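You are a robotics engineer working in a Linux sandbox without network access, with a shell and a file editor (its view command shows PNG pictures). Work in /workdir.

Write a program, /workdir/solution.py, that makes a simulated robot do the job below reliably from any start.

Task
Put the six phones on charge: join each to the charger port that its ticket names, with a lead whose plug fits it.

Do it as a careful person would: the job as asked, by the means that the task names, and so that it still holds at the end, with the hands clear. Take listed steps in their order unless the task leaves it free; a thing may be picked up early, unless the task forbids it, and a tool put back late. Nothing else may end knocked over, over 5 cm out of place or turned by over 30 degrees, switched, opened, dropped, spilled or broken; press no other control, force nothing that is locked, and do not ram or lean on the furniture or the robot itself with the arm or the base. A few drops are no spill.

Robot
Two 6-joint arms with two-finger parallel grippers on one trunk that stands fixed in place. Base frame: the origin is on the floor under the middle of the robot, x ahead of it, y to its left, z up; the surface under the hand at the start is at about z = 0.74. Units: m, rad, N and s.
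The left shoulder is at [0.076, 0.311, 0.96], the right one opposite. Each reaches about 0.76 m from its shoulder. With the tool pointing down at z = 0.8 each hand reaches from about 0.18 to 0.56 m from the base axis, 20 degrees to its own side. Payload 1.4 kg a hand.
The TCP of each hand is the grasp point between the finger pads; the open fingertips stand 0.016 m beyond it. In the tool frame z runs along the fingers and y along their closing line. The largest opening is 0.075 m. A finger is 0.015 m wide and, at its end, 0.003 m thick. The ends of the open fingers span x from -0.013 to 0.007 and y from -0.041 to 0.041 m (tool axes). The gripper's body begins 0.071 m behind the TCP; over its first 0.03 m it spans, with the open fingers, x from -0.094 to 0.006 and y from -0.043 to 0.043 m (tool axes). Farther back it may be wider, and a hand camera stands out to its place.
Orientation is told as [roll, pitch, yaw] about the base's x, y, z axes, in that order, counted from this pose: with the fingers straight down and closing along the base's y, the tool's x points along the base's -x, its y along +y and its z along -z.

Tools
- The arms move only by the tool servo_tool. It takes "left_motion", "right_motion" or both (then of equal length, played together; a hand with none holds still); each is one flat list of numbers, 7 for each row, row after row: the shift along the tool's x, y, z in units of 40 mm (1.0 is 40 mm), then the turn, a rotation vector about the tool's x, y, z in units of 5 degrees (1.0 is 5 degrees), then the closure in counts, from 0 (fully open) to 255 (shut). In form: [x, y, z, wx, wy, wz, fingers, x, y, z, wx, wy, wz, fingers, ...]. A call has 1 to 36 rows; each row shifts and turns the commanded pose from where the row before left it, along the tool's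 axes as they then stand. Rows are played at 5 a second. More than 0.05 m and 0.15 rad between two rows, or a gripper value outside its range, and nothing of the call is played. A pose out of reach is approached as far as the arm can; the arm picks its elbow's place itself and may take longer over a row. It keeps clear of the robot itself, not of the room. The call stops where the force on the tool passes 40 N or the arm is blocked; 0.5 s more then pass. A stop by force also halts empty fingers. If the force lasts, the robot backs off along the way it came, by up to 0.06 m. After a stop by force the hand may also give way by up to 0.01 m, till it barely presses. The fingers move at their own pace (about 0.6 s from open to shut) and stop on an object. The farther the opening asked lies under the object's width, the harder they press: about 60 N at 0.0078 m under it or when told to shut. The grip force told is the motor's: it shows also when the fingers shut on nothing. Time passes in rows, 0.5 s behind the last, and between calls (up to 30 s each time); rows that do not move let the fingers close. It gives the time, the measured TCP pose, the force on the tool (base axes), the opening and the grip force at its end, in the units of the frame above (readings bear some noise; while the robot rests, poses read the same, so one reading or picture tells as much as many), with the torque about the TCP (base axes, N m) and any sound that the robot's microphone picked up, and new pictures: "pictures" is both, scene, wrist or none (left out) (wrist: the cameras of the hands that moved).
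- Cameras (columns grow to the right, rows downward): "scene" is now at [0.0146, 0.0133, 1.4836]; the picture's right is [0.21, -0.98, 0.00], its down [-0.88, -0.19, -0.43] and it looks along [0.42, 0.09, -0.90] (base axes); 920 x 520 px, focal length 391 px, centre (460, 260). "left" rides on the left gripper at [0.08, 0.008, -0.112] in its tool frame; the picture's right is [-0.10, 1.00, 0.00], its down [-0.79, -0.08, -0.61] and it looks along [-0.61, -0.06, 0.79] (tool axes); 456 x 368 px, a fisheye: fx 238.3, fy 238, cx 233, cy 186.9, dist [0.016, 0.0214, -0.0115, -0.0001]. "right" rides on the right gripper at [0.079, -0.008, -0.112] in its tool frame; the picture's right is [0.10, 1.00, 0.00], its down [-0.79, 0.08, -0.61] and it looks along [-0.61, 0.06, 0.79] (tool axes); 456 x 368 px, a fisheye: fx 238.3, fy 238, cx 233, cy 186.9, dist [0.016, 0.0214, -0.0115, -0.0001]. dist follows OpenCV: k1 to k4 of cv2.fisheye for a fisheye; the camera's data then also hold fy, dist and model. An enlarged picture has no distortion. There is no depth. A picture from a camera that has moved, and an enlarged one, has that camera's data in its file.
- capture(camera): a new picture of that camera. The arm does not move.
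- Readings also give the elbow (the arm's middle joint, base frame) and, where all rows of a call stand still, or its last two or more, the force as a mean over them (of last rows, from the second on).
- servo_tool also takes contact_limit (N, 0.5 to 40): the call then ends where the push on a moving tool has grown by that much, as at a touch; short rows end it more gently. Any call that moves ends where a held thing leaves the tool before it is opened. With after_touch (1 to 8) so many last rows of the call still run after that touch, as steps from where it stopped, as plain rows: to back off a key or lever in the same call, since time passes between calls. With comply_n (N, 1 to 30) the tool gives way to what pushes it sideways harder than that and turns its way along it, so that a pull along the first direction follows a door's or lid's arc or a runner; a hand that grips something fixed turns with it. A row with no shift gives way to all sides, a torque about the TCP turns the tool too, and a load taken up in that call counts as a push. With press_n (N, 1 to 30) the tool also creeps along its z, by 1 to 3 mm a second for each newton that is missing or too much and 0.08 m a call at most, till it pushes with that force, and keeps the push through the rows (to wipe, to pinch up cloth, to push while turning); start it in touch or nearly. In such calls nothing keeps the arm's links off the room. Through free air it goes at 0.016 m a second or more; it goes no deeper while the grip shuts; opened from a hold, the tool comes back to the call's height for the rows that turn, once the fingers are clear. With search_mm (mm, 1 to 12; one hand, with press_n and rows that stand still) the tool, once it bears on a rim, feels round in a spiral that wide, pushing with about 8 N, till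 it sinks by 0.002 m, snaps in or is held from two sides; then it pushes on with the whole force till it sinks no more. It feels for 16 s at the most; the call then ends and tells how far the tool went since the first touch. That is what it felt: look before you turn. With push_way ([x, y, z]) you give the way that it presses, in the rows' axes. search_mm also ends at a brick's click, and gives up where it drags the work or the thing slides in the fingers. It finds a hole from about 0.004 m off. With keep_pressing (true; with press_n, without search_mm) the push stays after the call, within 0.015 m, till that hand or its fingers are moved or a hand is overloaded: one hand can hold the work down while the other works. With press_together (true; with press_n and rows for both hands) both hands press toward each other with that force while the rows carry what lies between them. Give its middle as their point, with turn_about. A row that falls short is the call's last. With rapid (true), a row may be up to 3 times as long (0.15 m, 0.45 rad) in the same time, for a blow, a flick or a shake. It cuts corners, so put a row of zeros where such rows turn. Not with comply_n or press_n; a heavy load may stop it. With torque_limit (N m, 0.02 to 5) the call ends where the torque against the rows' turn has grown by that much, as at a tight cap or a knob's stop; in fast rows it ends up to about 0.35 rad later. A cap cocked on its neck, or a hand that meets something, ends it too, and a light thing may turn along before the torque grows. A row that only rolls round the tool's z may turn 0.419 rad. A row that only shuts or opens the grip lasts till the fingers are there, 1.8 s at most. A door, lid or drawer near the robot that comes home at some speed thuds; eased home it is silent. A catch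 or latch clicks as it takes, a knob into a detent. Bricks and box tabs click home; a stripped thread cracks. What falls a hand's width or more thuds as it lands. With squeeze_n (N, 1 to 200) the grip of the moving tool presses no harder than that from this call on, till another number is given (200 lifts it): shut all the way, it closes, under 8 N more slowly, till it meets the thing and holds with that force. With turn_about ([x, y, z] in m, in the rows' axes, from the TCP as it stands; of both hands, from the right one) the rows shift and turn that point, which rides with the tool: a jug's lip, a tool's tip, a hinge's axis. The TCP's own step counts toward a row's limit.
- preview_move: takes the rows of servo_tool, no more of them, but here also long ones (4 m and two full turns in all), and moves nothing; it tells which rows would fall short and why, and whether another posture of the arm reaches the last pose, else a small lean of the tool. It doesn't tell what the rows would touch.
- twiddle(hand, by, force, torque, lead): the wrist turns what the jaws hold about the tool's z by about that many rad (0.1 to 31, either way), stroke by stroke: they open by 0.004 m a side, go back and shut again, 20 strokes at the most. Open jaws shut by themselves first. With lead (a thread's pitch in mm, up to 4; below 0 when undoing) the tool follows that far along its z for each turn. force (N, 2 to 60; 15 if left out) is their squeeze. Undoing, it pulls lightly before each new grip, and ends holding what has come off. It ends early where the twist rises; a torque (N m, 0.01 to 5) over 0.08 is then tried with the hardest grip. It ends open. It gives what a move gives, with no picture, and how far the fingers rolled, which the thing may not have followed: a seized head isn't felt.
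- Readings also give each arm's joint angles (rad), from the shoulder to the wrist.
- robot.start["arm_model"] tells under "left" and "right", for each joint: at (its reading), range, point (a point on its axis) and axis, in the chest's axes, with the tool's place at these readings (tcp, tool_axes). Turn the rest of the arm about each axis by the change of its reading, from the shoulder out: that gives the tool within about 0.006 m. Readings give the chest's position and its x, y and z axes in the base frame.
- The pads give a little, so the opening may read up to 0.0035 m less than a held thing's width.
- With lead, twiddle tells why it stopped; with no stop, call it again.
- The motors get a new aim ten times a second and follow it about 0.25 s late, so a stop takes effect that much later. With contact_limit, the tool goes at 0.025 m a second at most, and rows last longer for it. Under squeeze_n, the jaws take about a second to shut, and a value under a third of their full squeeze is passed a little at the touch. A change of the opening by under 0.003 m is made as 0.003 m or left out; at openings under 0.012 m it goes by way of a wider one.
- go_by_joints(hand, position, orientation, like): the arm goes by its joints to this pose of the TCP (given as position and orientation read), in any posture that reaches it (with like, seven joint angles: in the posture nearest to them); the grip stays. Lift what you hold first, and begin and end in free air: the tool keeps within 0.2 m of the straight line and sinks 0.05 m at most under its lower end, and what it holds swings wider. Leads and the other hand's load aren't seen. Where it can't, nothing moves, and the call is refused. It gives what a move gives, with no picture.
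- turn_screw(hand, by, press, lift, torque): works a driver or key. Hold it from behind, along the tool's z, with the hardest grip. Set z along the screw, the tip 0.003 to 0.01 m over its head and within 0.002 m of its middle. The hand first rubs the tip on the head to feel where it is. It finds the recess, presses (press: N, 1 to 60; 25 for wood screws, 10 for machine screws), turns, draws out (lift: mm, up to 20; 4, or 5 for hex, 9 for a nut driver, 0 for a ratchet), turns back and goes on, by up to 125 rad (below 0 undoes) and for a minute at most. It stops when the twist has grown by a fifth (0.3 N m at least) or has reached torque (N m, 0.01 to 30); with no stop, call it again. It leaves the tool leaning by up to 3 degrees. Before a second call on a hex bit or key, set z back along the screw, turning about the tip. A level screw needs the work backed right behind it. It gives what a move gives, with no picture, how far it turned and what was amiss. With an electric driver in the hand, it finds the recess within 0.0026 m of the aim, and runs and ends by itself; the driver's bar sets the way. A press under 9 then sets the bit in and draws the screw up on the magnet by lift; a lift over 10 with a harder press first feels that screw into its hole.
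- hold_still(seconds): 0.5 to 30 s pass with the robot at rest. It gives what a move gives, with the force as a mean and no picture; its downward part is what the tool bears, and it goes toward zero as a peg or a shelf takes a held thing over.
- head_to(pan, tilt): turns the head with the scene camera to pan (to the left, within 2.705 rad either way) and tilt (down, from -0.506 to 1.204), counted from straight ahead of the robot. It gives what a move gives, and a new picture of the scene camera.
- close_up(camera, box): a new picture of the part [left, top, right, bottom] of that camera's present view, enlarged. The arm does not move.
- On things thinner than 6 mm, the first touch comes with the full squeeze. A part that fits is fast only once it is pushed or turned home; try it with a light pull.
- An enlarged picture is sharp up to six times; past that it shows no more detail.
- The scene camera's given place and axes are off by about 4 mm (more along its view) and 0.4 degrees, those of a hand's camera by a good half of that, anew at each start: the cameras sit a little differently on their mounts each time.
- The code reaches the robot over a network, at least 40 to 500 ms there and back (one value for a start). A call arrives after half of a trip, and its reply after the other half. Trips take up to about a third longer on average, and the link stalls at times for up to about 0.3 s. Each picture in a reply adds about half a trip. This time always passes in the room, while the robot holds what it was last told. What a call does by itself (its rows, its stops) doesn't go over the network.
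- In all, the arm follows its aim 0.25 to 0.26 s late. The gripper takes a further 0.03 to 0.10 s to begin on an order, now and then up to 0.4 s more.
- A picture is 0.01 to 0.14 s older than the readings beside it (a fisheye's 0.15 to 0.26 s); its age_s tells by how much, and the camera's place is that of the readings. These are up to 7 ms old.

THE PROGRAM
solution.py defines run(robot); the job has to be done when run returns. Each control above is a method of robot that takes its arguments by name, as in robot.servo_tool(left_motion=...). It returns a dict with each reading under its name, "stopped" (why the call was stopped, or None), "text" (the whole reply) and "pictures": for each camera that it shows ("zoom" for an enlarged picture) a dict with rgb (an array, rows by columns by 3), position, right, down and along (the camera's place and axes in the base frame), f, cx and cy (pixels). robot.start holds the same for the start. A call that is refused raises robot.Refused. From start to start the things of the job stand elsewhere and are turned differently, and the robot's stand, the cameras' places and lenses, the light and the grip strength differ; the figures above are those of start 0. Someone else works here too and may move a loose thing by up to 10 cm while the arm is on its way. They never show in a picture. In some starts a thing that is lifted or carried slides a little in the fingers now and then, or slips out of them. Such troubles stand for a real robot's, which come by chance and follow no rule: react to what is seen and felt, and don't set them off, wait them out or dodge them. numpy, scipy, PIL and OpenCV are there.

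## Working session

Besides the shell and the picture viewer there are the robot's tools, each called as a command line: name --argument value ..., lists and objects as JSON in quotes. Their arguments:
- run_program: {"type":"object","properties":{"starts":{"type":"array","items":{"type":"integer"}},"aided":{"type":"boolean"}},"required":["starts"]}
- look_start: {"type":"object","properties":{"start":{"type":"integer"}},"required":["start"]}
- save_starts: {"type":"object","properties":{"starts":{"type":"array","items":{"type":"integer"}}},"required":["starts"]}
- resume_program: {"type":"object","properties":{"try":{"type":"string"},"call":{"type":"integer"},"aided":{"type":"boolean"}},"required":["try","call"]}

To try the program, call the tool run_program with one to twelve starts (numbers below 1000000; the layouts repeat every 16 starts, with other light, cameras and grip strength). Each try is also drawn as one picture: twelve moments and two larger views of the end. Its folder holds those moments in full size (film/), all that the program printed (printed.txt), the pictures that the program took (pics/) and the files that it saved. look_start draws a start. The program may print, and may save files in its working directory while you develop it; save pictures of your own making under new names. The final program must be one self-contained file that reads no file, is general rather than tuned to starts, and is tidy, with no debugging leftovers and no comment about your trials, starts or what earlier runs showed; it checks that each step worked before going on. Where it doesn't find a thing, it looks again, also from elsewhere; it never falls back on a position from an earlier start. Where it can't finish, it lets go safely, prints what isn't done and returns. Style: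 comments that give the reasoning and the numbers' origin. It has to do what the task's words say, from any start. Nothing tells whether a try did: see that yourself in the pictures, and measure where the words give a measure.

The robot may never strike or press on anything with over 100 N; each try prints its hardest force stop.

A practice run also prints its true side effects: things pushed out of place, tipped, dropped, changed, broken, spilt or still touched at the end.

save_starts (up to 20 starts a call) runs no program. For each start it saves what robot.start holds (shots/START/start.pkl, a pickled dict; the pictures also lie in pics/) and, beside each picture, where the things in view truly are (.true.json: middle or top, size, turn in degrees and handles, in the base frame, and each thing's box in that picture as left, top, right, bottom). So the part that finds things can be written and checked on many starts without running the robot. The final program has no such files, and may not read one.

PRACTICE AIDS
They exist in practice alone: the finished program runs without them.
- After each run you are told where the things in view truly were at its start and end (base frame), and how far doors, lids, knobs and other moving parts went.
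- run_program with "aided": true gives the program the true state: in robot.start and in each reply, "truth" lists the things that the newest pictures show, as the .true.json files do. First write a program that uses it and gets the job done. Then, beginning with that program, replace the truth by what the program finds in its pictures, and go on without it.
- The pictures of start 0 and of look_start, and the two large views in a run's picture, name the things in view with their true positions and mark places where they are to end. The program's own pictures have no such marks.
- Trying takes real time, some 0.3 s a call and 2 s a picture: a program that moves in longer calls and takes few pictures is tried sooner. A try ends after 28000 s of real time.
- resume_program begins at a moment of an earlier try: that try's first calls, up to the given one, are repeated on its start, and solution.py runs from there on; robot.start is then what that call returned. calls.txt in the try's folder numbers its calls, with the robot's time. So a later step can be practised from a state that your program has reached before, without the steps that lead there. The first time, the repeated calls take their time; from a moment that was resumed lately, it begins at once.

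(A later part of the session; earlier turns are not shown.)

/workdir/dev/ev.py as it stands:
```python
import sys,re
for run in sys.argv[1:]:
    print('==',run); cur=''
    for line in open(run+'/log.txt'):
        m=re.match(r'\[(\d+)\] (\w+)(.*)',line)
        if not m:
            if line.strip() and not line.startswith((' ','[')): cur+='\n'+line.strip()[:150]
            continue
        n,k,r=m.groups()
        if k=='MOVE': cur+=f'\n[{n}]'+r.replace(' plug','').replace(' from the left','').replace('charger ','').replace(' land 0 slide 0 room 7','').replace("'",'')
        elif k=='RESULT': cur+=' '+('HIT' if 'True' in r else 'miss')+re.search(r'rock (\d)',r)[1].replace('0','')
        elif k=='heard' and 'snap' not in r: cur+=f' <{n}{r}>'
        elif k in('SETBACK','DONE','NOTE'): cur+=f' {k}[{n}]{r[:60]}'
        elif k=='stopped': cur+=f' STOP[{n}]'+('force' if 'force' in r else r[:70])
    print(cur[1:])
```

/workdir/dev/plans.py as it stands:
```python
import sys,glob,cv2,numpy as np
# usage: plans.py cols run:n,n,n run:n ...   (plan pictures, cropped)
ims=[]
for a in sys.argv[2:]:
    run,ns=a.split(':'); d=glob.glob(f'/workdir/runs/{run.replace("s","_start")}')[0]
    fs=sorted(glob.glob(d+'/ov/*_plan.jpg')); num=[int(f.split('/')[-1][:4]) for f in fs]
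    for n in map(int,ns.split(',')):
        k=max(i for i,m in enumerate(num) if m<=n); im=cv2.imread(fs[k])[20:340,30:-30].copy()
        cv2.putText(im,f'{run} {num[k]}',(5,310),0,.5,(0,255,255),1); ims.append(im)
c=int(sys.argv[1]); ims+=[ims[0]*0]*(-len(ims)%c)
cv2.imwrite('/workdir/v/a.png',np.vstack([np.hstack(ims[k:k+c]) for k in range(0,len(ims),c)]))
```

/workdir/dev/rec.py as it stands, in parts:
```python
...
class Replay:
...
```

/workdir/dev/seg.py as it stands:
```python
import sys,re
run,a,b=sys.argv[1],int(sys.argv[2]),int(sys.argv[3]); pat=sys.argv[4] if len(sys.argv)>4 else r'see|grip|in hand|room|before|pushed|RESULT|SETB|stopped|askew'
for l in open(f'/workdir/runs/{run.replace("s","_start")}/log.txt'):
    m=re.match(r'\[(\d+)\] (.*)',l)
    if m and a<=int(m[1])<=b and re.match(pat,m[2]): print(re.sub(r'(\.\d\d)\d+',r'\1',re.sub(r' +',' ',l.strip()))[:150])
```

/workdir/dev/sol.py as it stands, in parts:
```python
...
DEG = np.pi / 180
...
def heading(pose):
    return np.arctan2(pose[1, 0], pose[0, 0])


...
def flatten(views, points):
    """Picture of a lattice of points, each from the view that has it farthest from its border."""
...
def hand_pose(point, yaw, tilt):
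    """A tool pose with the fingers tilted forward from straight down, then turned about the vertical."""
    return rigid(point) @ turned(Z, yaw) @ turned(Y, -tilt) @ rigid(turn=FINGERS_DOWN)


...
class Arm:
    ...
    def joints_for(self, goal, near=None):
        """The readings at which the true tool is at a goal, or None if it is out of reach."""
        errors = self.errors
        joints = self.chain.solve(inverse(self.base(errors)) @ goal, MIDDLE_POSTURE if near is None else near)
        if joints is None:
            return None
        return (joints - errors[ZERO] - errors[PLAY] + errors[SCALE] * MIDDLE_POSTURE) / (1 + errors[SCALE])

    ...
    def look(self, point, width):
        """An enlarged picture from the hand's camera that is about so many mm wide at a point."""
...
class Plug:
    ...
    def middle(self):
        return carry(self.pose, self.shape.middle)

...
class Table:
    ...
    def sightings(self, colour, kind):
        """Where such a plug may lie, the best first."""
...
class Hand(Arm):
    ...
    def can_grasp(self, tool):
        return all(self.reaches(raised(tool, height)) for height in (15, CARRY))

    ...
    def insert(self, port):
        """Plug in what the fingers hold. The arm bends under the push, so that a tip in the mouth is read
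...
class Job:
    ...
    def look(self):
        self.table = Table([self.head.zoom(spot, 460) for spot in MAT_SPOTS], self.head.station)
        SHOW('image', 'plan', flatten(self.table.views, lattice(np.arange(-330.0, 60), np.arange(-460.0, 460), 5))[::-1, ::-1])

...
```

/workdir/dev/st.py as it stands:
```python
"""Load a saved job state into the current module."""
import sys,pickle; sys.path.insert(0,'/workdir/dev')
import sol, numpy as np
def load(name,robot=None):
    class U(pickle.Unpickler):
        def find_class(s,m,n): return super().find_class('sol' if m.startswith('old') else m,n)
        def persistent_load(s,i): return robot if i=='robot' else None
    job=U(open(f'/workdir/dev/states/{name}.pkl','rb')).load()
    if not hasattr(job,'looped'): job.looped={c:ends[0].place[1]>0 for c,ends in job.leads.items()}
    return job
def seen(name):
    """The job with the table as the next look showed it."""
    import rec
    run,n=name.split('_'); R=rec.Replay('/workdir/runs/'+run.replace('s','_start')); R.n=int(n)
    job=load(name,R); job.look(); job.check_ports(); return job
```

resume_program --try "036_start55" --call 231

```text
start 55: the program ran to its end; ended at 811 s after 330 calls; force stops 0; side effects: none; picture: runs/037_start55/film.png
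truly, at the start (base frame, m): white lead middle [0.324, 0.064, 0.744]; white wide plug middle [0.455, 0.006, 0.744], turned -122.0 degrees; white small plug middle [0.433, -0.029, 0.744], turned -123.0 degrees; black lead middle [0.297, 0.249, 0.742]; black wide plug middle [0.414, 0.332, 0.744], turned -63.0 degrees; black pin plug middle [0.437, 0.297, 0.744], turned -63.0 degrees; yellow lead middle [0.317, -0.173, 0.743]; yellow wide plug middle [0.458, -0.207, 0.744], turned -112.0 degrees; yellow small plug middle [0.437, -0.247, 0.744], turned -108.0 degrees; teal lead middle [0.367, 0.109, 0.743]; teal wide plug middle [0.487, 0.187, 0.744], turned -67.0 degrees; teal small plug middle [0.505, 0.15, 0.744], turned -67.0 degrees; pink lead middle [0.311, 0.1, 0.745]; pink wide plug middle [0.447, 0.146, 0.744], turned -79.0 degrees; pink small plug middle [0.454, 0.104, 0.744], turned -78.0 degrees; brown lead middle [0.304, -0.196, 0.743]
truly, at the end (base frame, m): white lead middle [0.435, 0.023, 0.751]; white wide plug middle [0.531, 0.105, 0.772], turned -90.0 degrees; white small plug middle [0.531, -0.146, 0.772], turned -90.0 degrees; black lead middle [0.428, 0.139, 0.751]; black wide plug middle [0.53, 0.003, 0.772], turned -90.0 degrees; black pin plug middle [0.535, 0.271, 0.772], turned -90.0 degrees; yellow lead middle [0.447, -0.142, 0.763]; yellow wide plug middle [0.53, -0.031, 0.772], turned -90.0 degrees; yellow small plug middle [0.532, -0.234, 0.772], turned -90.0 degrees; teal lead middle [0.458, 0.188, 0.758]; teal wide plug middle [0.53, 0.071, 0.771], turned -92.0 degrees; teal small plug middle [0.531, 0.359, 0.772], turned -89.0 degrees; pink lead middle [0.426, 0.058, 0.752]; pink wide plug middle [0.53, -0.065, 0.772], turned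 -90.0 degrees; pink small plug middle [0.531, 0.186, 0.772], turned -90.0 degrees; brown lead middle [0.456, -0.146, 0.762]
036s55_231 336.1 336.1
```

resume_program --try "036_start62" --call 494

```text
start 62: the program ran to its end; ended at 1222 s after 292 calls; force stops 0; side effects: none; picture: runs/038_start62/film.png
truly, at the start (base frame, m): white lead middle [0.277, -0.007, 0.742]; white wide plug middle [0.417, 0.018, 0.744], turned -88.0 degrees; white small plug middle [0.42, -0.024, 0.744], turned -88.0 degrees; black lead middle [0.276, 0.271, 0.743]; black wide plug middle [0.409, 0.336, 0.744], turned -76.0 degrees; black pin plug middle [0.415, 0.294, 0.744], turned -70.0 degrees; yellow lead middle [0.328, -0.378, 0.742]; yellow wide plug middle [0.428, -0.276, 0.744], turned -53.0 degrees; yellow small plug middle [0.454, -0.309, 0.744], turned -53.0 degrees; teal lead middle [0.31, 0.264, 0.743]; teal wide plug middle [0.435, 0.197, 0.744], turned -123.0 degrees; teal small plug middle [0.411, 0.162, 0.744], turned -128.0 degrees; pink lead middle [0.361, 0.067, 0.742]; pink wide plug middle [0.5, 0.038, 0.744], turned -110.0 degrees; pink small plug middle [0.486, -0.002, 0.744], turned -110.0 degrees; brown lead middle [0.312, -0.179, 0.742]
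truly, at the end (base frame, m): white lead middle [0.407, -0.029, 0.752]; white wide plug middle [0.53, 0.104, 0.771], turned -88.0 degrees; white small plug middle [0.531, -0.146, 0.772], turned -90.0 degrees; black lead middle [0.461, 0.136, 0.762]; black wide plug middle [0.53, 0.004, 0.772], turned -94.0 degrees; black pin plug middle [0.535, 0.271, 0.772], turned -90.0 degrees; yellow lead middle [0.485, -0.088, 0.768]; yellow wide plug middle [0.531, -0.031, 0.772], turned -90.0 degrees; yellow small plug middle [0.531, -0.233, 0.772], turned -93.0 degrees; teal lead middle [0.448, 0.186, 0.755]; teal wide plug middle [0.53, 0.071, 0.771], turned -90.0 degrees; teal small plug middle [0.53, 0.357, 0.772], turned -77.0 degrees; pink lead middle [0.424, 0.063, 0.752]; pink wide plug middle [0.53, -0.065, 0.772], turned -91.0 degrees; pink small plug middle [0.531, 0.185, 0.772], turned -86.0 degrees; brown lead middle [0.43, -0.144, 0.754]
036s62_494 778.7 778.7
```

resume_program --try "035_start37" --call 211

```text
start 37: the program crashed; ended at 404 s after 51 calls; force stops 0; side effects: ch lead teal b is still touched; picture: runs/039_start37/film.png
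truly, at the start (base frame, m): white lead middle [0.296, 0.008, 0.742]; white wide plug middle [0.438, 0.022, 0.744], turned -93.0 degrees; white small plug middle [0.437, -0.02, 0.744], turned -93.0 degrees; black lead middle [0.298, 0.276, 0.742]; black wide plug middle [0.416, 0.358, 0.744], turned -65.0 degrees; black pin plug middle [0.438, 0.322, 0.744], turned -63.0 degrees; yellow lead middle [0.318, -0.215, 0.743]; yellow wide plug middle [0.454, -0.248, 0.744], turned -109.0 degrees; yellow small plug middle [0.445, -0.29, 0.744], turned -114.0 degrees; teal lead middle [0.377, 0.253, 0.743]; teal wide plug middle [0.517, 0.234, 0.744], turned -103.0 degrees; teal small plug middle [0.509, 0.193, 0.744], turned -108.0 degrees; pink lead middle [0.333, 0.159, 0.742]; pink wide plug middle [0.474, 0.131, 0.744], turned -110.0 degrees; pink small plug middle [0.46, 0.091, 0.744], turned -110.0 degrees; brown lead middle [0.278, -0.153, 0.742]
truly, at the end (base frame, m): white lead middle [0.296, 0.008, 0.742]; white wide plug middle [0.438, 0.022, 0.744], turned -93.0 degrees; white small plug middle [0.437, -0.02, 0.744], turned -93.0 degrees; black lead middle [0.43, 0.147, 0.759]; black wide plug middle [0.53, 0.003, 0.772], turned -90.0 degrees; black pin plug middle [0.534, 0.272, 0.772], turned -90.0 degrees; yellow lead middle [0.318, -0.215, 0.743]; yellow wide plug middle [0.454, -0.248, 0.744], turned -109.0 degrees; yellow small plug middle [0.445, -0.29, 0.744], turned -114.0 degrees; teal lead middle [0.427, 0.221, 0.77]; teal wide plug middle [0.529, 0.072, 0.772], turned -96.0 degrees; teal small plug middle [0.443, 0.357, 0.794], turned -120.0 degrees; pink lead middle [0.332, 0.155, 0.742]; pink wide plug middle [0.474, 0.13, 0.744],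 turned -100.0 degrees; pink small plug middle [0.46, 0.091, 0.744], turned -110.0 degrees; brown lead middle [0.278, -0.153, 0.742]
035s37_211 327.9 327.9
Traceback (most recent call last):
  File "/workdir/dev/sol.py", line 1774, in attempt
    step(plug, port)
    ~~~~^^^^^^^^^^^^
  File "/workdir/dev/sol.py", line 1760, in connect
    self.busy.insert(port)
    ~~~~~~~~~~~~~~~~^^^^^^
  File "/workdir/dev/sol.py", line 1443, in insert
    self.present(port)
    ~~~~~~~~~~~~^^^^^^
  File "/workdir/dev/sol.py", line 1427, in present
    raise Setback(f"the {self.plug} is on its side or has slipped")
sol.Setback: the teal small plug is on its side or has slipped

During handling of the above exception, another exception occurred:

Traceback (most recent call last):
  File "solution.py", line 11, in run
    job.work(); sol.DBG('DONE',len(job.head.station.filled()))
    ~~~~~~~~^^
  File "/workdir/dev/sol.py", line 1807, in work
    self.attempt(self.connect, plugs[port], port)
    ~~~~~~~~~~~~^^^^^^^^^^^^^^^^^^^^^^^^^^^^^^^^^
  File "/workdir/dev/sol.py", line 1780, in attempt
    self.busy.put_down(self.table.clear_spots(plug.colour, port.place[1]))
    ~~~~~~~~~~~~~~~~~~^^^^^^^^^^^^^^^^^^^^^^^^^^^^^^^^^^^^^^^^^^^^^^^^^^^^
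  File "/workdir/dev/sol.py", line 1467, in put_down
    self.leaning *= -1
    ^^^^^^^^^^^^
AttributeError: 'Hand' object has no attribute 'leaning'. Did you mean: 'reading'?
```

```bash
cd /workdir; sed -i "s/^    return job$/    for h in job.hands: h.__dict__.setdefault('leaning',1)\n    return job/" dev/st.py; python3 dev/ev.py runs/037_start55 runs/038_start62 runs/039_start37 | cut -c1-200; python3 dev/seg.py 038s62 280 300 'at ' | cut -c1-100 | tail -12;  python3 dev/plans.py 2 038s62:4,22,60,100,180,292; python3 -c "
import cv2; im=cv2.imread('v/a.png'); cv2.imwrite('v/a.png',cv2.resize(im,None,fx=.85,fy=.85,interpolation=cv2.INTER_AREA))"
```

```text
== runs/037_start55
[4] pink small [-20. 200.] 57 phone 3 [l] q1.49 land 0 slide 0 room -13  HOLD5 NOTE[4] tow left [-33. 180.] [-38. -24.] 18 STOP[11]: stopped in row 2 (left hand): the held thing left the tool; the com
[19] white wide [-11. -34.] -97 port 1 [l] q1.46 land 0 slide 0 room -34  HOLD5 NOTE[19] tow left [-39.  95.] [-72.  34.] -18 STOP[26]: stopped in row 2 (left hand): the held thing left the tool; the 
[35] white wide [-18.  10.] -69 port 1 [l] q1.47 land 0 slide 0 room -19  HOLD5 NOTE[35] tow left [-49.  73.] [-12.  79.] 9 NOTE[42] tow grip 2.8 7.6
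[51] pink small [-56. 184.] 50 phone 3 [l] q1.50 land 6 slide 0 room 7   NOTE[60] propped 3.0 HIT
[94] white wide [-24.  83.] -59 port 1 [l] q1.44  HOLD5 HIT
[133] black wide [-130.  312.] 19 port 4 [l] q1.46   HIT
[167] yellow wide [ -87. -225.] -22 port 5 [r] q1.50   HIT
[202] yellow small [ -99. -268.] -28 phone 5 [r] q1.50   HIT
[241] brown wide [ -68. -120.] -25 port 3 [l, r] q1.06 land 0 slide 0 room -2   NOTE[241] tow right [-114. -101.] [-64. -48.] 13 STOP[248]: stopped in row 2 (right hand): the held thing left the tool;
[257] brown pin [-108. -154.] -22 phone 6 [l, r] q1.39 land 21 slide 0 room 6   HIT
[293] brown wide [ -42. -127.] 78 port 3 [r] q1.45 land 6 slide 17 room 5   HIT DONE[330] 12
== runs/038_start62
[4] black pin [-97. 255.] 111 phone 2 [l] q0.89 land -12 slide 0 room 7 REVERSED  NOTE[4] tow left [-84. 226.] [-22. -39.] 7 NOTE[11] tow grip 2.7 8.1
[20] black pin [-112.  223.] 130 phone 2 [l] q1.10 land -15 slide 0 room 7 REVERSED  NOTE[20] tow left [-91. 198.] [ -8. -44.] -1 NOTE[27] tow grip 2.9 7.3
[36] black pin [-132.   92.] -55 phone 2 [l] q0.94 land -18 slide 35 room 7   SETBACK[42] the black pin plug is not where it was seen
[49] black pin [-138.  102.] 118 phone 2 [r] q0.80 land 12 slide 14 room 6   NOTE[49] tow left [-123.   85.] [ 41. -69.] -10 NOTE[56] tow grip 2.7 5.9
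[65] black pin [-46. 114.] 104 phone 2 [r] q0.83 land 0 slide 17 room -19  HOLD5 NOTE[65] tow left [-74.  37.] [-58. -55.] -11 NOTE[72] tow grip 3.1 6.9
[81] black pin [-146.   69.] -112 phone 2 [l] q1.01 land 3 slide 33 room -2   SETBACK[93] the fingers closed on something else than the black pin plu
[101] black pin [-149.   40.] -79 phone 2 [l] q0.89 land -42 slide 60 room 3   SETBACK[105] the black pin plug is not where it was seen
[112] black pin [-117.  119.] -166 phone 2 [l, r] q0.89 land -42 slide 65 room 3 REVERSED  NOTE[112] tow left [-62. 120.] [ -5. -80.] -24 NOTE[119] tow grip 2.7 1.0 SETBACK[120] the fingers did not cl
[127] black pin [-154.   51.] 104 phone 2 [r] q0.87 land 0 slide 37 room -2   SETBACK[137] the fingers closed on something else than the black pin plu
[145] black pin [-132.  119.] -163 phone 2 [l, r] q0.84 land -42 slide 55 room 7 REVERSED  NOTE[145] tow right [-84. 104.] [  7. -80.] -10 NOTE[152] tow grip 2.7 5.7
[161] black pin [-66.  77.] -91 phone 2 [l] q0.96 land -6 slide 22 room 7   SETBACK[173] the fingers closed on something else than the black pin plu
[181] white wide reseat port 1 [left] miss3
[200] black pin [-53. 174.] 90 phone 2 [r] q1.05 land -18 slide 46 room 3  HOLD5 SETBACK[212] the fingers closed on something else than the black pin plu
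[220] black pin [-55. 158.] 76 phone 2 [l] q1.03 land -6 slide 26 room 6   NOTE[229] propped 10.0 SETBACK[231] the fingers closed on something else than the black pin plu
[239] black pin [-54. 160.] 75 phone 2 [l] q1.12 land -9 slide 26 room 5   NOTE[239] tow left [-56. 101.] [-80.  -5.] 0 NOTE[246] tow grip 3.0 5.7
[255] black pin [-77. 175.] 83 phone 2 [l] q1.21 land 6 slide 0 room 3   STOP[282]: stopped in row 12 (left hand): the arm was blocked; the commanded po HIT3 DONE[292] 12
== runs/039_start37
NOTE[4] lost phone 1 from the left teal small plug
[4] teal small [-23. 382.] 127 phone 1 [l] q0.92 REVERSED HOLD2 NOTE[4] tow left [-73. 239.] [-62.  50.] -29 STOP[11]: stopped in row 2 (left hand): the held thing left the tool; the comm NOTE[11] tow
[20] teal small [-16. 361.] 103 phone 1 [l] q1.03 land 0 slide 0 room -24  HOLD5 NOTE[20] tow left [-51. 246.] [-75. -27.] -15 NOTE[27] tow grip 2.3 52.9 SETBACK[28] the fingers did not close on one c
[35] teal small [-24. 366.] 72 phone 1 [l] q0.94  HOLD5 SETBACK[51] the teal small plug is on its side or has slipped
[292] at charger port 6 pink wide plug 0.92 x 0.1 a -0.7
[292] at phone 3 from the left pink small plug 1.00 x 0.4 a 3.8
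[292] at charger port 2 teal wide plug 1.00 x 0.2 a -0.2
[292] at phone 1 from the left teal small plug 1.00 x -0.6 a 13.5
[292] at phone 4 from the left white small plug 1.00 x 0.2 a -0.3
[292] at charger port 1 white wide plug 1.00 x -1.1 a 2.4
[292] at phone 5 from the left yellow small plug 1.00 x 0.2 a -3.8
[292] at phone 6 from the left brown pin plug 0.69 x 0.7 a 0.3
[292] at charger port 5 yellow wide plug 0.87 x 0.3 a -0.2
[292] at charger port 3 brown wide plug 1.00 x 0.3 a 0.5
[292] at charger port 4 black wide plug 0.89 x 0.2 a -4.1
[292] at phone 2 from the left black pin plug 0.38 x 1.6 a 1.2
```

View /workdir/v/a.png

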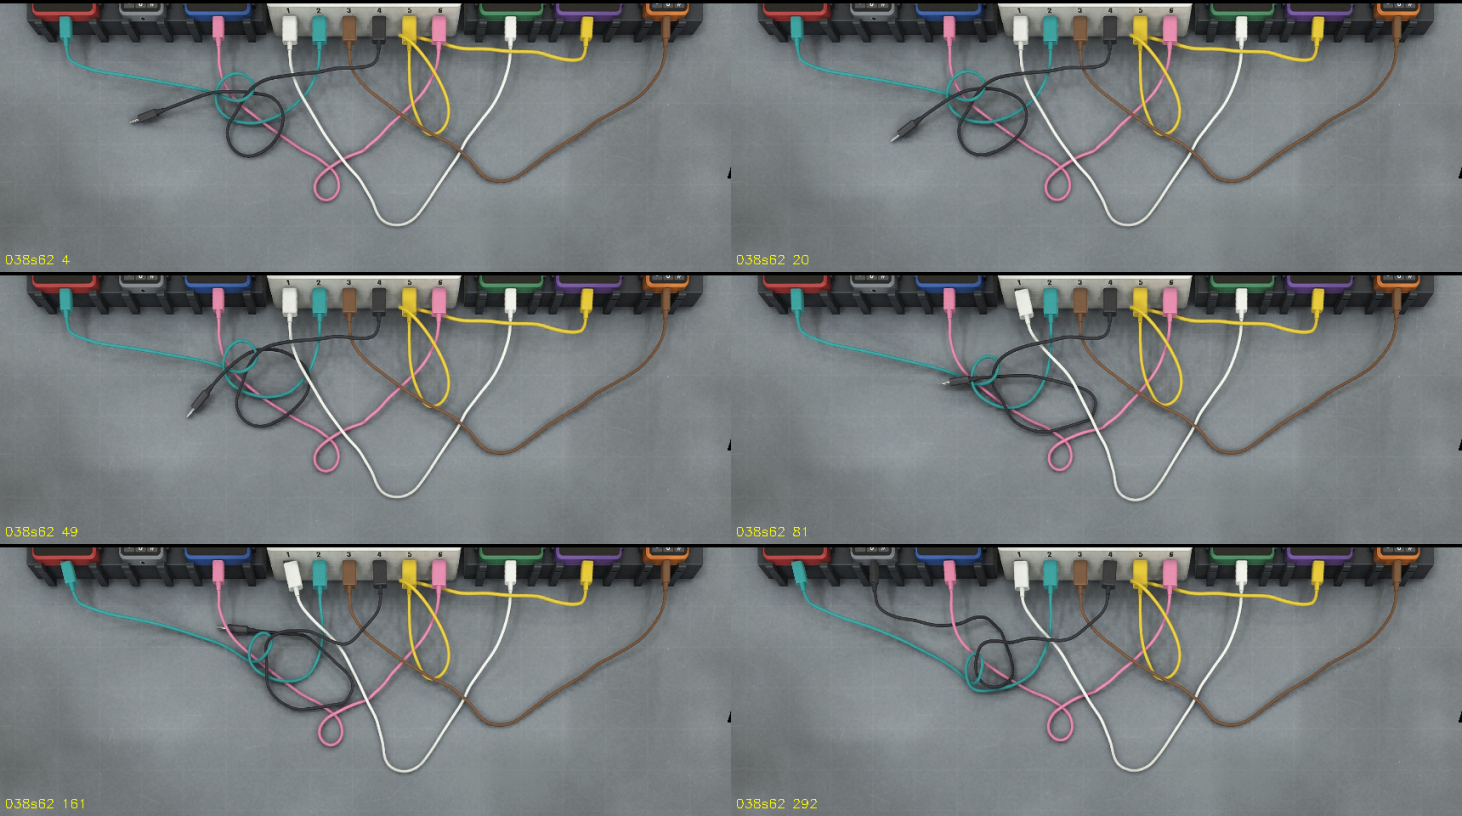

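```bash
cd /workdir; cat > /tmp/t4.py <<'E'
import sys; sys.path.insert(0,'/workdir/dev')
import st,sol,numpy as np
from sol import *
job=st.load('036s62_494'); h=job.hands[0]
print(np.round(h.chain.limits/DEG))
for p in ((-97,255),(-120,357),(-60,100),(-150,0),(-200,200)):
    for tilt in (40,30,15,0,-15):
        ok=[a for a in range(-180,180,5) if h.can_grasp(hand_pose((*p,15),a*DEG,tilt*DEG))]
        if not ok: print(p,tilt,None); continue
        j=h.joints_for(hand_pose((*p,15),max(ok)*DEG,tilt*DEG)); print(p,tilt,min(ok),max(ok),len(ok)*5-5==max(ok)-min(ok),np.round(j/DEG))
E
python3 /tmp/t4.py; grep -h -A1 'held thing' runs/037_start55/log.txt | cut -c1-200
```

```text
[[-148.  173.]
 [ -88.  118.]
 [   2.  175.]
 [ -88.   88.]
 [   2.  178.]
 [-118.  118.]]
(-97, 255) 40 -95 90 True [ 14.  46.  96.  49. 127. 109.]
(-97, 255) 30 -105 95 True [  9.  44.  98.  47. 117. 108.]
(-97, 255) 15 -110 105 True [  3.  41. 102.  42. 102. 110.]
(-97, 255) 0 -120 110 True [ -3.  38. 109.  33.  88. 108.]
(-97, 255) -15 -125 115 True [-10.  37. 116.  22.  74. 107.]
(-120, 357) 40 -80 105 True [ -2.  44. 101.  46. 127. 108.]
(-120, 357) 30 -85 110 True [ -6.  41. 103.  44. 117. 107.]
(-120, 357) 15 -95 120 True [-13.  38. 107.  40. 103. 109.]
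(-120, 357) 0 -105 125 True [-20.  36. 113.  31.  88. 106.]
(-120, 357) -15 -110 135 True [-26.  34. 122.  18.  74. 111.]
(-60, 100) 40 -120 70 True [ 32.  60.  69.  61. 127. 106.]
(-60, 100) 30 -125 75 True [ 28.  58.  70.  60. 117. 106.]
(-60, 100) 15 -130 85 True [ 23.  54.  75.  55. 102. 109.]
(-60, 100) 0 -135 90 True [ 17.  50.  84.  45.  88. 108.]
(-60, 100) -15 -140 95 False [ 12.  48.  94.  33.  74. 109.]
(-150, 0) 40 -135 55 True [ 49.  56.  77.  59. 126. 110.]
(-150, 0) 30 -140 60 True [ 46.  53.  79.  57. 116. 109.]
(-150, 0) 15 -150 65 True [ 40.  49.  85.  49. 102. 107.]
(-150, 0) 0 -155 75 True [ 34.  46.  94.  40.  88. 111.]
(-150, 0) -15 -160 80 False [ 29.  44. 103.  28.  74. 111.]
(-200, 200) 40 -105 75 True [ 30.  32. 124.  36. 126. 110.]
(-200, 200) 30 -115 80 True [ 24.  29. 125.  34. 117. 107.]
(-200, 200) 15 -125 90 True [ 15.  26. 129.  30. 102. 107.]
(-200, 200) 0 -135 100 True [  7.  24. 134.  22.  88. 108.]
(-200, 200) -15 -140 110 True [ -1.  24. 143.   8.  74. 111.]
[11] stopped: stopped in row 2 (left hand): the held thing left the tool; the commanded pose is now the measured one
[11] NOTE tow grip 2.2 11.0
--
[26] stopped: stopped in row 2 (left hand): the held thing left the tool; the commanded pose is now the measured one
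[26] NOTE tow grip 2.6 3.0
--
[248] stopped: stopped in row 2 (right hand): the held thing left the tool; the commanded pose is now the measured one
[248] NOTE tow grip 3.2 8.1
```

```bash
cd /workdir; cat > /tmp/t5.py <<'E'
import sys; sys.path.insert(0,'/workdir/dev')
import st,sol,rec,numpy as np,cv2
from sol import *
sol.DBG=lambda *a:None; sol.SHOW=lambda *a:None
R=rec.Replay('runs/038_start62'); job=st.load('036s62_494',R); ims=[]
for n in (32,45,61,77,97,157):
    R.n=n; job.look(); T=job.table
    print(n,[(*map(int,p.middle[:2]),int(heading(p.pose)/DEG),round(float(p.quality),2)) for p in T.sightings('black','pin')])
    im=flatten(T.views,T.PLAN)[200:,560:860]; m=T.masks['black'][200:,560:860]
    ims.append(np.vstack([im[::-1,::-1,::-1]*1.5,np.dstack([m[::-1,::-1]*255]*3)]))
cv2.imwrite('v/a.png',np.hstack(ims).clip(0,255).astype(np.uint8))
E
python3 /tmp/t5.py
```

```text
32 [(-131, 91, -55, 0.94), (-131, 91, -55, 0.94), (-138, 103, 117, 0.84), (-47, 99, -78, 0.81), (-49, 107, 104, 0.75), (-116, 191, 135, 0.45)]
45 [(-131, 91, -54, 0.89), (-131, 91, -54, 0.89), (-138, 102, 117, 0.8), (-49, 106, 104, 0.73), (-111, 190, 163, 0.68), (-97, 185, -28, 0.67)]
61 [(-45, 113, 103, 0.83), (-65, 138, 122, 0.83), (-44, 93, -79, 0.8), (-44, 93, -79, 0.8), (-58, 127, -56, 0.74), (-118, 77, 128, 0.67)]
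77 [(-145, 69, -112, 1.01), (-144, 31, -73, 0.83), (-144, 31, -73, 0.83), (-147, 42, 104, 0.81), (-147, 42, 104, 0.81), (-137, 18, -64, 0.77)]
97 [(-149, 39, -78, 0.89), (-151, 53, 99, 0.89), (-151, 49, 100, 0.86), (-116, 119, -166, 0.83), (-116, 119, -166, 0.83), (-149, 71, 94, 0.82)]
157 [(-65, 77, -91, 0.96), (-147, 26, -64, 0.92), (-153, 40, -80, 0.85), (-152, 66, -86, 0.85), (-153, 43, -79, 0.84), (-66, 96, 97, 0.83)]
```

View /workdir/v/a.png

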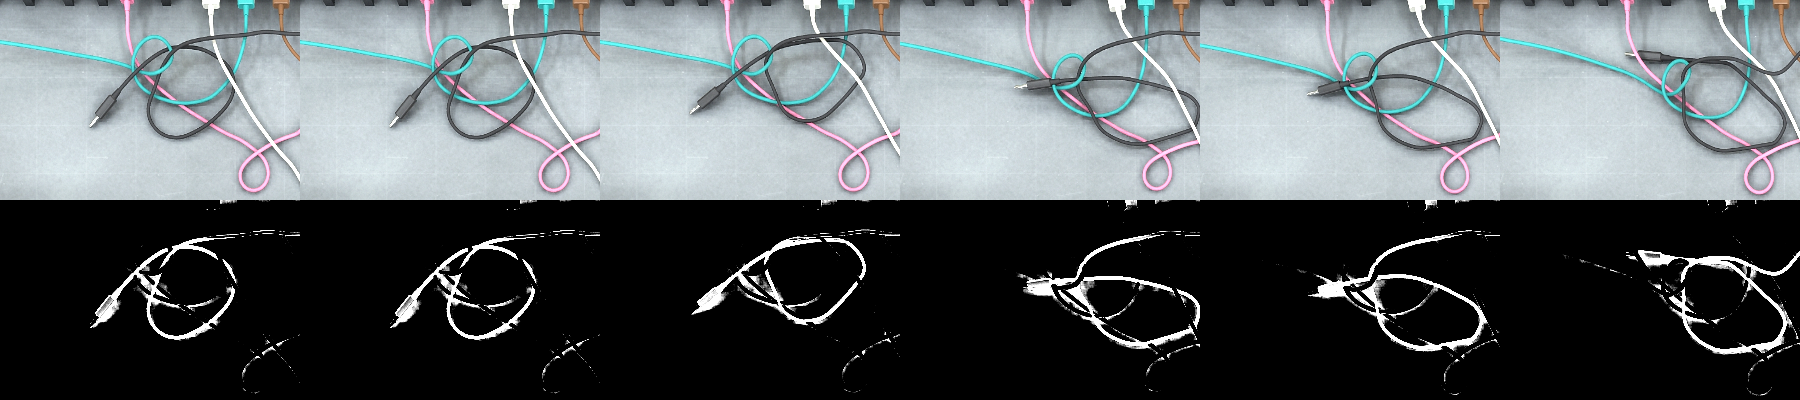

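```bash
cd /workdir && wc -l src/*.py && cat src/h_job.py
```

```text
  184 src/a_geom.py
  143 src/b_station.py
  125 src/c_scene.py
  168 src/d_plugs.py
  300 src/e_arm.py
  178 src/f_table.py
  398 src/g_hand.py
  325 src/h_job.py
 1821 total


# ---------------------------------------------------------------- the job

MAT_SPOTS = [(-125, 215, 0), (-125, -215, 0), (-310, 200, 0), (-310, -200, 0)]  # four enlarged pictures show the mat
TRIES = 20   # for each port
LEG = 235.0  # a lead between two ports forms a V with legs of this length, from 40 mm before each port
LOOP = 60.0  # and they are shorter by this much where its ends have changed sides, which throws a loop


def leg(port, bend_y, length):
    """Points about 1 mm apart along a cord that hangs from a port and runs to a bend on the mat."""
    out, aside = port.place - 40 * X, bend_y - port.place[1]
    bend = out + (-np.sqrt(max(length ** 2 - aside ** 2, 0)), aside, 0)
    return np.vstack([np.linspace(port.place, out, 40), np.linspace(out, bend, int(length))])


def cover(points, plug):
    """How much cords, given by a point for each mm, are in the way at a plug: 1 for one that
    lies across it, and more for one that lies along it, as the fingers cannot get past that."""
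    x, y, _ = (carry(inverse(plug.footing()), points)).T
    return np.exp(-((x - 4) / 40) ** 2 - (y / 25) ** 2).sum() / 44


def trailed(chain, shifts):
    """Where a limp chain of points comes to lie when its first is moved by each of the shifts: each follows the last."""
    chains, lengths = np.tile(chain, (len(shifts), 1, 1)), np.linalg.norm(np.diff(chain, axis=0), axis=1)
    for _ in range(10):
        chains[:, 0] += shifts / 10
        for k, length in enumerate(lengths):
            link = chains[:, k + 1] - chains[:, k]
            chains[:, k + 1] = chains[:, k] + link * length / (np.linalg.norm(link, axis=1, keepdims=True) + 1e-9)
    return chains


class Job:
    def __init__(self, robot):
        self.head = Head(robot)
        self.hands = [Hand(robot, side) for side in ("left", "right")]
        self.table = None
        self.leads = {}         # colour: the two ports that it is to join
        self.looped = {}        # colour: whether its ends have to change sides for that
        self.tries = Counter()  # by port
        self.reasons = {}       # port: what last went wrong with it
        self.letdowns = []      # places at which a plug or a cord could not be taken
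        self.snapped = {}       # port: the colour of the plug that was heard to go home in it
        self.suspects = []      # ports whose plugs may have come loose
        self.busy = None        # the hand that is not parked

    def look(self):
        self.table = Table([self.head.zoom(spot, 460) for spot in MAT_SPOTS], self.head.station)
        SHOW('image', 'plan', flatten(self.table.views, lattice(np.arange(-330.0, 60), np.arange(-460.0, 460), 5))[::-1, ::-1])

    def share_out(self):
        """Give each phone a lead that fits it, so that the leads have the least way to go."""
        self.look()
        cost, sides = np.zeros((2, len(COLOURS), len(self.head.jobs)))
        for i, colour in enumerate(COLOURS):
            found = {kind: self.table.sightings(colour, kind) for kind in SHAPES}
            DBG(colour, {kind: [round(float(plug.quality), 2) for plug in found[kind]] for kind in found})
            for j, (phone, port) in enumerate(self.head.jobs):
                for wide, plug in product(found["wide"][:1], found[phone.kind]):
                    if np.linalg.norm(plug.middle - wide.middle) > 15:
                        way = (plug.middle[1] - phone.place[1]) ** 2 + (wide.middle[1] - port.place[1]) ** 2
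                        if way / 3000 ** 2 - plug.quality < cost[i, j]:
                            cost[i, j] = way / 3000 ** 2 - plug.quality
                            sides[i, j] = (plug.middle - wide.middle)[1] * (phone.place - port.place)[1]
        leads, jobs = linear_sum_assignment(cost)
        self.leads = {list(COLOURS)[i]: self.head.jobs[j] for i, j in zip(leads, jobs)}
        self.looped = {list(COLOURS)[i]: sides[i, j] < 0 for i, j in zip(leads, jobs)}
        DBG({colour: job[0].name for colour, job in self.leads.items()})
        return cost[leads, jobs].max() < -0.8

    def check_ports(self):
        """Note which plugs are still in their ports. A plug pops as its catch lets go, so that each
        pop which no empty port accounts for makes suspects of those that aren't seen to be straight and home."""
        pops = sum(hand.heard.pop("pop", 0) for hand in self.hands)
        doubts = {}
        for port, colour in self.snapped.items():
            plug = self.table.at_port(port, colour)
            DBG('at', port.name, plug, '%.2f x %.1f a %.1f' % (plug.quality, plug.pose[0, 3], heading(plug.pose) / DEG))
            if self.table.gapes(port):
                if port.colour: DBG('NOTE lost', port.name, plug)
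                port.colour, pops = None, pops - bool(port.colour)
            elif plug.quality > 0.6:
                if not port.colour: DBG('NOTE back', port.name, plug)
                port.colour = colour
                doubts[port] = max(-plug.pose[0, 3], abs(heading(plug.pose)) / (5 * DEG))
                if plug.pose[0, 3] < -2:
                    self.suspects.append(port)
            else:  # another cord may cover it, and a black plug hardly shows before a dark cradle
                doubts[port] = 0.6
        if pops > 0:
            self.suspects = sorted((port for port in doubts if doubts[port] > 0.5), key=doubts.get)
        self.suspects = [port for port in dict.fromkeys(self.suspects) if port.colour and self.tries[port] < TRIES]

    @contextmanager
    def noting(self, place):
        """Remember where the fingers got nothing, so that the next try is made in another way."""
        try:
            yield
        except Setback:
            self.letdowns.append(place)
            raise

    def letdowns_at(self, place):
        return sum(np.linalg.norm(place - other) < 12 for other in self.letdowns)

    def loose_plugs(self):
        """For each empty port the best sighting of its plug."""
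        plugs = {}
        for colour, ports in self.leads.items():
            taken = []
            for port in sorted(ports, key=lambda port: port.kind != "wide"):  # a wide plug passes for any other
                if not port.colour:
                    seen = [plug for plug in self.table.sightings(colour, port.kind)
                            if all(np.linalg.norm(plug.middle - other.middle) > 15 for other in taken)]
                    if seen:
                        plugs[port] = max(seen, key=lambda plug: plug.quality - 0.1 * self.letdowns_at(plug.middle))
                        taken.append(plugs[port])
        return plugs

    def course(self, colour, loose, plugs):
        """Where a lead will lie when all but its loose ends are in. With one end in, the cord
        runs straight back from the port, as far as the other plug lets its bend come along."""
        ends = self.leads[colour]
        if all((port in loose) == (port in plugs) for port in ends):
            return self.table.cords[colour]
        if loose:
            (free,), (fast,) = loose, set(ends) - loose
            y = plugs[free].middle[1]
            return leg(fast, y + np.clip(fast.place[1] - y, -150, 150), LEG)
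        middle = np.mean([port.place[1] for port in ends])
        return np.vstack([leg(port, middle, LEG - LOOP * self.looped[colour]) for port in ends])

    def next_port(self, plugs):
        """The first step of the order in which the plugs are least hemmed in when their turn comes."""
        solids = {port: self.head.station.plug_in(port) for port in plugs}
        above = {port: {other for other in plugs if other is not port
                        and clearance(plug.grasp(), plug.shape.width + SPARE, solids[other]) < 3}
                 for port, plug in plugs.items()}
        on_top = {port: self.table.lying_on(plug) for port, plug in plugs.items()}
        near = {port: ramp(plug.middle[0], -100, -30) for port, plug in plugs.items()}

        @cache
        def effect(colour, loose, port):
            """How much a lead with these ends loose covers a port's plug, and what else speaks against taking it."""
            plug, points = plugs[port], self.course(colour, loose, plugs)
            if colour != plug.colour:  # leads that lie on its cord get dragged along; half done ones get plaited
                dragged = ramp(on_top[port][colour], 0, 3) * sum(0.5 + near[end] for end in loose)
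                return cover(points, plug), dragged + 0.1 * (len(loose) == 1) * (1 + sum(near[end] for end in loose))
            if points is self.table.cords[colour]:
                return 0, 0
            return cover(points, plug), 0.5 * near[port]  # the second plug creeps forward

        def trouble(port, todo):
            """Plugs near the station count most, as there is least room, and none at all under another plug."""
            covered, other = map(sum, zip(*(effect(colour, todo & set(ends), port) for colour, ends in self.leads.items())))
            return covered * (1 + covered) / 2 * (1 + near[port]) + other + 10 * bool(above[port] - todo)

        @cache
        def least(todo):
            return min((trouble(port, todo) + least(todo - {port}) for port in todo), default=0)

        todo, turn = frozenset(plugs), min(self.tries[port] // 6 for port in plugs)  # after six tries the others go first
        DBG('plan %.1f' % least(todo))
        return min((port for port in plugs if self.tries[port] // 6 == turn),
                   key=lambda port: trouble(port, todo) + least(todo - {port}) + 0.01 * trouble(port, todo))

    def approach(self, plug, clutter):
        """Where the fingers can land clear of everything, how far they then have to slide the plug back
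        to shed the cords that lie across its nose, and the room that they have."""
        opening, solids = plug.shape.width + SPARE, self.head.station.obstacles()
        # Close to the station they take it farther back, at a flatter angle, and more squarely to the face.
        for back, flatter, squarer in ((0, 0, 0), (2, 5, 0), (4, 10, 0), (5, 10, 12)):
            skew = np.clip(-heading(plug.pose), -squarer * DEG, squarer * DEG)
            plug.hold = rigid(-back * X) @ turned(Z, skew) @ turned(Y, -flatter * DEG)
            if clearance(plug.grasp(), opening - 4, solids) > 1:
                break
        options = []
        for landing in range(-42, 22, 3):
            tool = plug.grasp(landing)
            firm = min(clearance(pose, opening - 4, solids) for pose in (tool, plug.grasp()))
            room = min(clearance(tool, opening, clutter), 7) if firm > 1 else firm - 10
            options.append((room - abs(landing) / 15, landing, room))
        _, landing, room = max(options)
        nose = GRIP_AT * plug.shape.length + plug.shape.tip + 8
        x, y, _ = carry(inverse(plug.footing()), clutter).T
        across = x[(x > landing) & (x < nose) & (np.abs(y) < plug.shape.width / 2 + 3)]
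        return landing, nose - across.min(initial=nose), room

    def tow(self, plug, cord, clutter):
        """Draw a plug that is hemmed in back by its cord, to where there is room for the fingers. They take
        the nearest free stretch of the cord and go a way that stays clear of the others."""
        solids = self.head.station.obstacles()
        clutter = clutter[np.linalg.norm(clutter - plug.middle, axis=1) < 320]

        def room(place, opening):
            firm = clearance(grasp_pose(place), opening, solids)
            return min(clearance(grasp_pose(place), opening, clutter), 5) if firm > 2 else -np.inf

        def outcome(tail, front):
            """What the plug's new place is worth: the fingers should have room, and the plug face the station."""
            yaw = np.arctan2(*(front - tail)[1::-1])
            place = rigid(front + GRIP_AT * (tail - front)) @ turned(Z, yaw)
            free = np.mean([room(place @ rigid(aside * Y), plug.shape.width + SPARE) for aside in (-6, 0, 6)])
            return 1.5 * max(free, -8) - max(abs(yaw) / DEG - 45, 0) / 5

        body, options = carry(plug.footing(), np.outer((GRIP_AT - 1, GRIP_AT), plug.shape.length * X)), []
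        for count, facing in product(range(2, len(cord)), (0, np.pi)):
            start = cord[count] @ turned(Z, facing)
            taking = room(start, CORD + SPARE) - 3 * self.letdowns_at(start[:3, 3])
            if taking < -1.5:
                continue
            # Next to the plug the cord is too stiff to be drawn sideways.
            pulls = [pull for pull in product(range(-125, 126, 25), (45, 80)) if abs(pull[0]) <= 10 + 10 * count]
            shifts = np.array([-length * (cord[count] @ turned(Z, angle * DEG))[:3, 0] for angle, length in pulls])
            chains = trailed(np.vstack([[place[:3, 3] for place in cord[count:1:-3]], body]), shifts)
            for (angle, length), shift, chain in zip(pulls, shifts, chains):
                way = [rigid(shift * part) @ start for part in (0, 0.3, 0.6, 1)]
                passing = np.mean([room(place, CORD + SPARE) for place in way[1:]])
                overruns = any(np.linalg.norm(place[:3, 3] - plug.middle) < 20 for place in way[1:])
                effort = count / 3 + abs(angle) / 25 + length / 30 + facing + 20 * overruns
                options.append((2 * taking + passing + outcome(*chain[-2:]) - effort, way, shift))
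        for worth, way, shift in sorted(options, key=lambda option: -option[0])[:150]:
            for hand in sorted(self.hands, key=lambda hand: -hand.sign * way[0][1, 3]):
                if worth > -np.inf and all(hand.can_grasp(grasp_pose(place)) for place in way):
                    DBG('NOTE tow', hand.side, way[0][:3, 3].round()[:2], shift.round()[:2], round(worth))
                    self.busy = hand
                    with self.noting(way[0][:3, 3]):
                        hand.tow(way[0], shift)
                    return True
        return False

    def connect(self, plug, port):
        """Plug in a plug, or else bring it into a better place for the next try."""
        cord = self.table.cord_behind(plug)
        clutter = self.table.clutter(plug, cord)
        for taken in (plug, plug.about_face()):  # a wrist cannot roll all the way round
            landing, slide, room = self.approach(taken, clutter)
            hands = [hand for hand in self.hands
                     if all(hand.can_grasp(taken.grasp(ahead)) for ahead in (landing, 0, -slide))]
            if hands:
                break
        DBG('MOVE', plug, plug.middle.round()[:2], round(heading(plug.pose) / DEG), port.name, [hand.side[0] for hand in hands], 'q%.2f' % plug.quality, 'land %d slide %.0f room %.0f' % (landing, slide, room), '' if taken is plug else 'REVERSED', 'HOLD%d' % -taken.hold[0, 3] if taken.hold[0, 3] else '')
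        # A plug that is hemmed in or points away is towed; every third try is made all the same.
        barred, tries = not hands or room < -8, self.tries[port]
        averted = abs(heading(plug.pose)) > 80 * DEG and not any(hand.can_serve(port) and taken is plug for hand in hands)
        if (barred or (room < 1 or averted or self.letdowns_at(plug.middle)) and tries % 3) and self.tow(plug, cord, clutter):
            return
        with self.noting(plug.middle):
            if barred:
                raise Setback(f"neither the {plug} nor its cord can be reached")
            side = plug.middle[1] + port.place[1]
            self.busy = max(hands, key=lambda hand: (hand.can_serve(port), hand.sign * side))
            self.busy.pick(taken, landing, slide, wary=tries < 15)
        if taken is not plug:
            headings = np.copysign(np.arange(140, 90, -10), heading(taken.pose))  # turned as far as the wrist goes
            self.busy.put_down(self.table.clear_spots(plug.colour, plug.middle[1]), headings, run_up=-60)
        elif not self.busy.can_serve(port):  # it is laid out for the other hand
            DBG('NOTE handed over')
            self.busy.put_down(self.table.clear_spots(plug.colour, port.place[1]))
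        else:
            self.busy.insert(port)
            self.snapped[port] = port.colour

    def reseat(self, plug, port):
        self.busy = max(self.hands, key=lambda hand: (hand.can_serve(port), hand.sign * port.place[1]))
        DBG('MOVE', plug, 'reseat', port.name, [self.busy.side])
        if self.busy.reseat(plug, port):
            self.suspects.clear()

    def attempt(self, step, plug, port):
        """Run one step, and leave the hand empty and parked whatever comes of it."""
        self.tries[port] += 1
        self.busy = None
        try:
            step(plug, port)
        except Setback as setback:
            DBG('SETBACK', setback)
            self.reasons[port] = setback
            if self.busy and self.busy.plug and not port.colour:
                with suppress(Setback):
                    self.busy.put_down(self.table.clear_spots(plug.colour, port.place[1]))
        if self.busy:
            self.busy.withdraw()

    def prepare(self):
        for hand in self.hands:
            hand.park()
        if not any(self.head.survey() and self.share_out() for _ in range(3)):
            raise Setback("the charger, six phones and their leads were not all found")
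        for hand in self.hands:
            try:
                hand.calibrate(self.head)
            finally:
                hand.withdraw()

    def work(self):
        while True:
            self.look()
            self.check_ports()
            if self.suspects:
                port = self.suspects.pop()
                self.attempt(self.reseat, self.table.at_port(port, port.colour), port)
                continue
            plugs = {port: plug for port, plug in self.loose_plugs().items() if self.tries[port] < TRIES}
            if not plugs:
                return
            port = self.next_port(plugs)
            self.attempt(self.connect, plugs[port], port)


def run(robot):
    job = Job(robot)
    try:
        job.prepare()
        job.work()
    except Setback as setback:
        print("Not done:", setback)
    for phone, port in job.head.jobs:
        reasons = [str(job.reasons.get(end, "no plug was found")) for end in (phone, port) if not end.colour]
        if reasons:
            print(f"Not done: {phone.name} is not joined to {port.name} ({'; '.join(reasons)}).")
    DBG('DONE', len(job.head.station.filled()))
```

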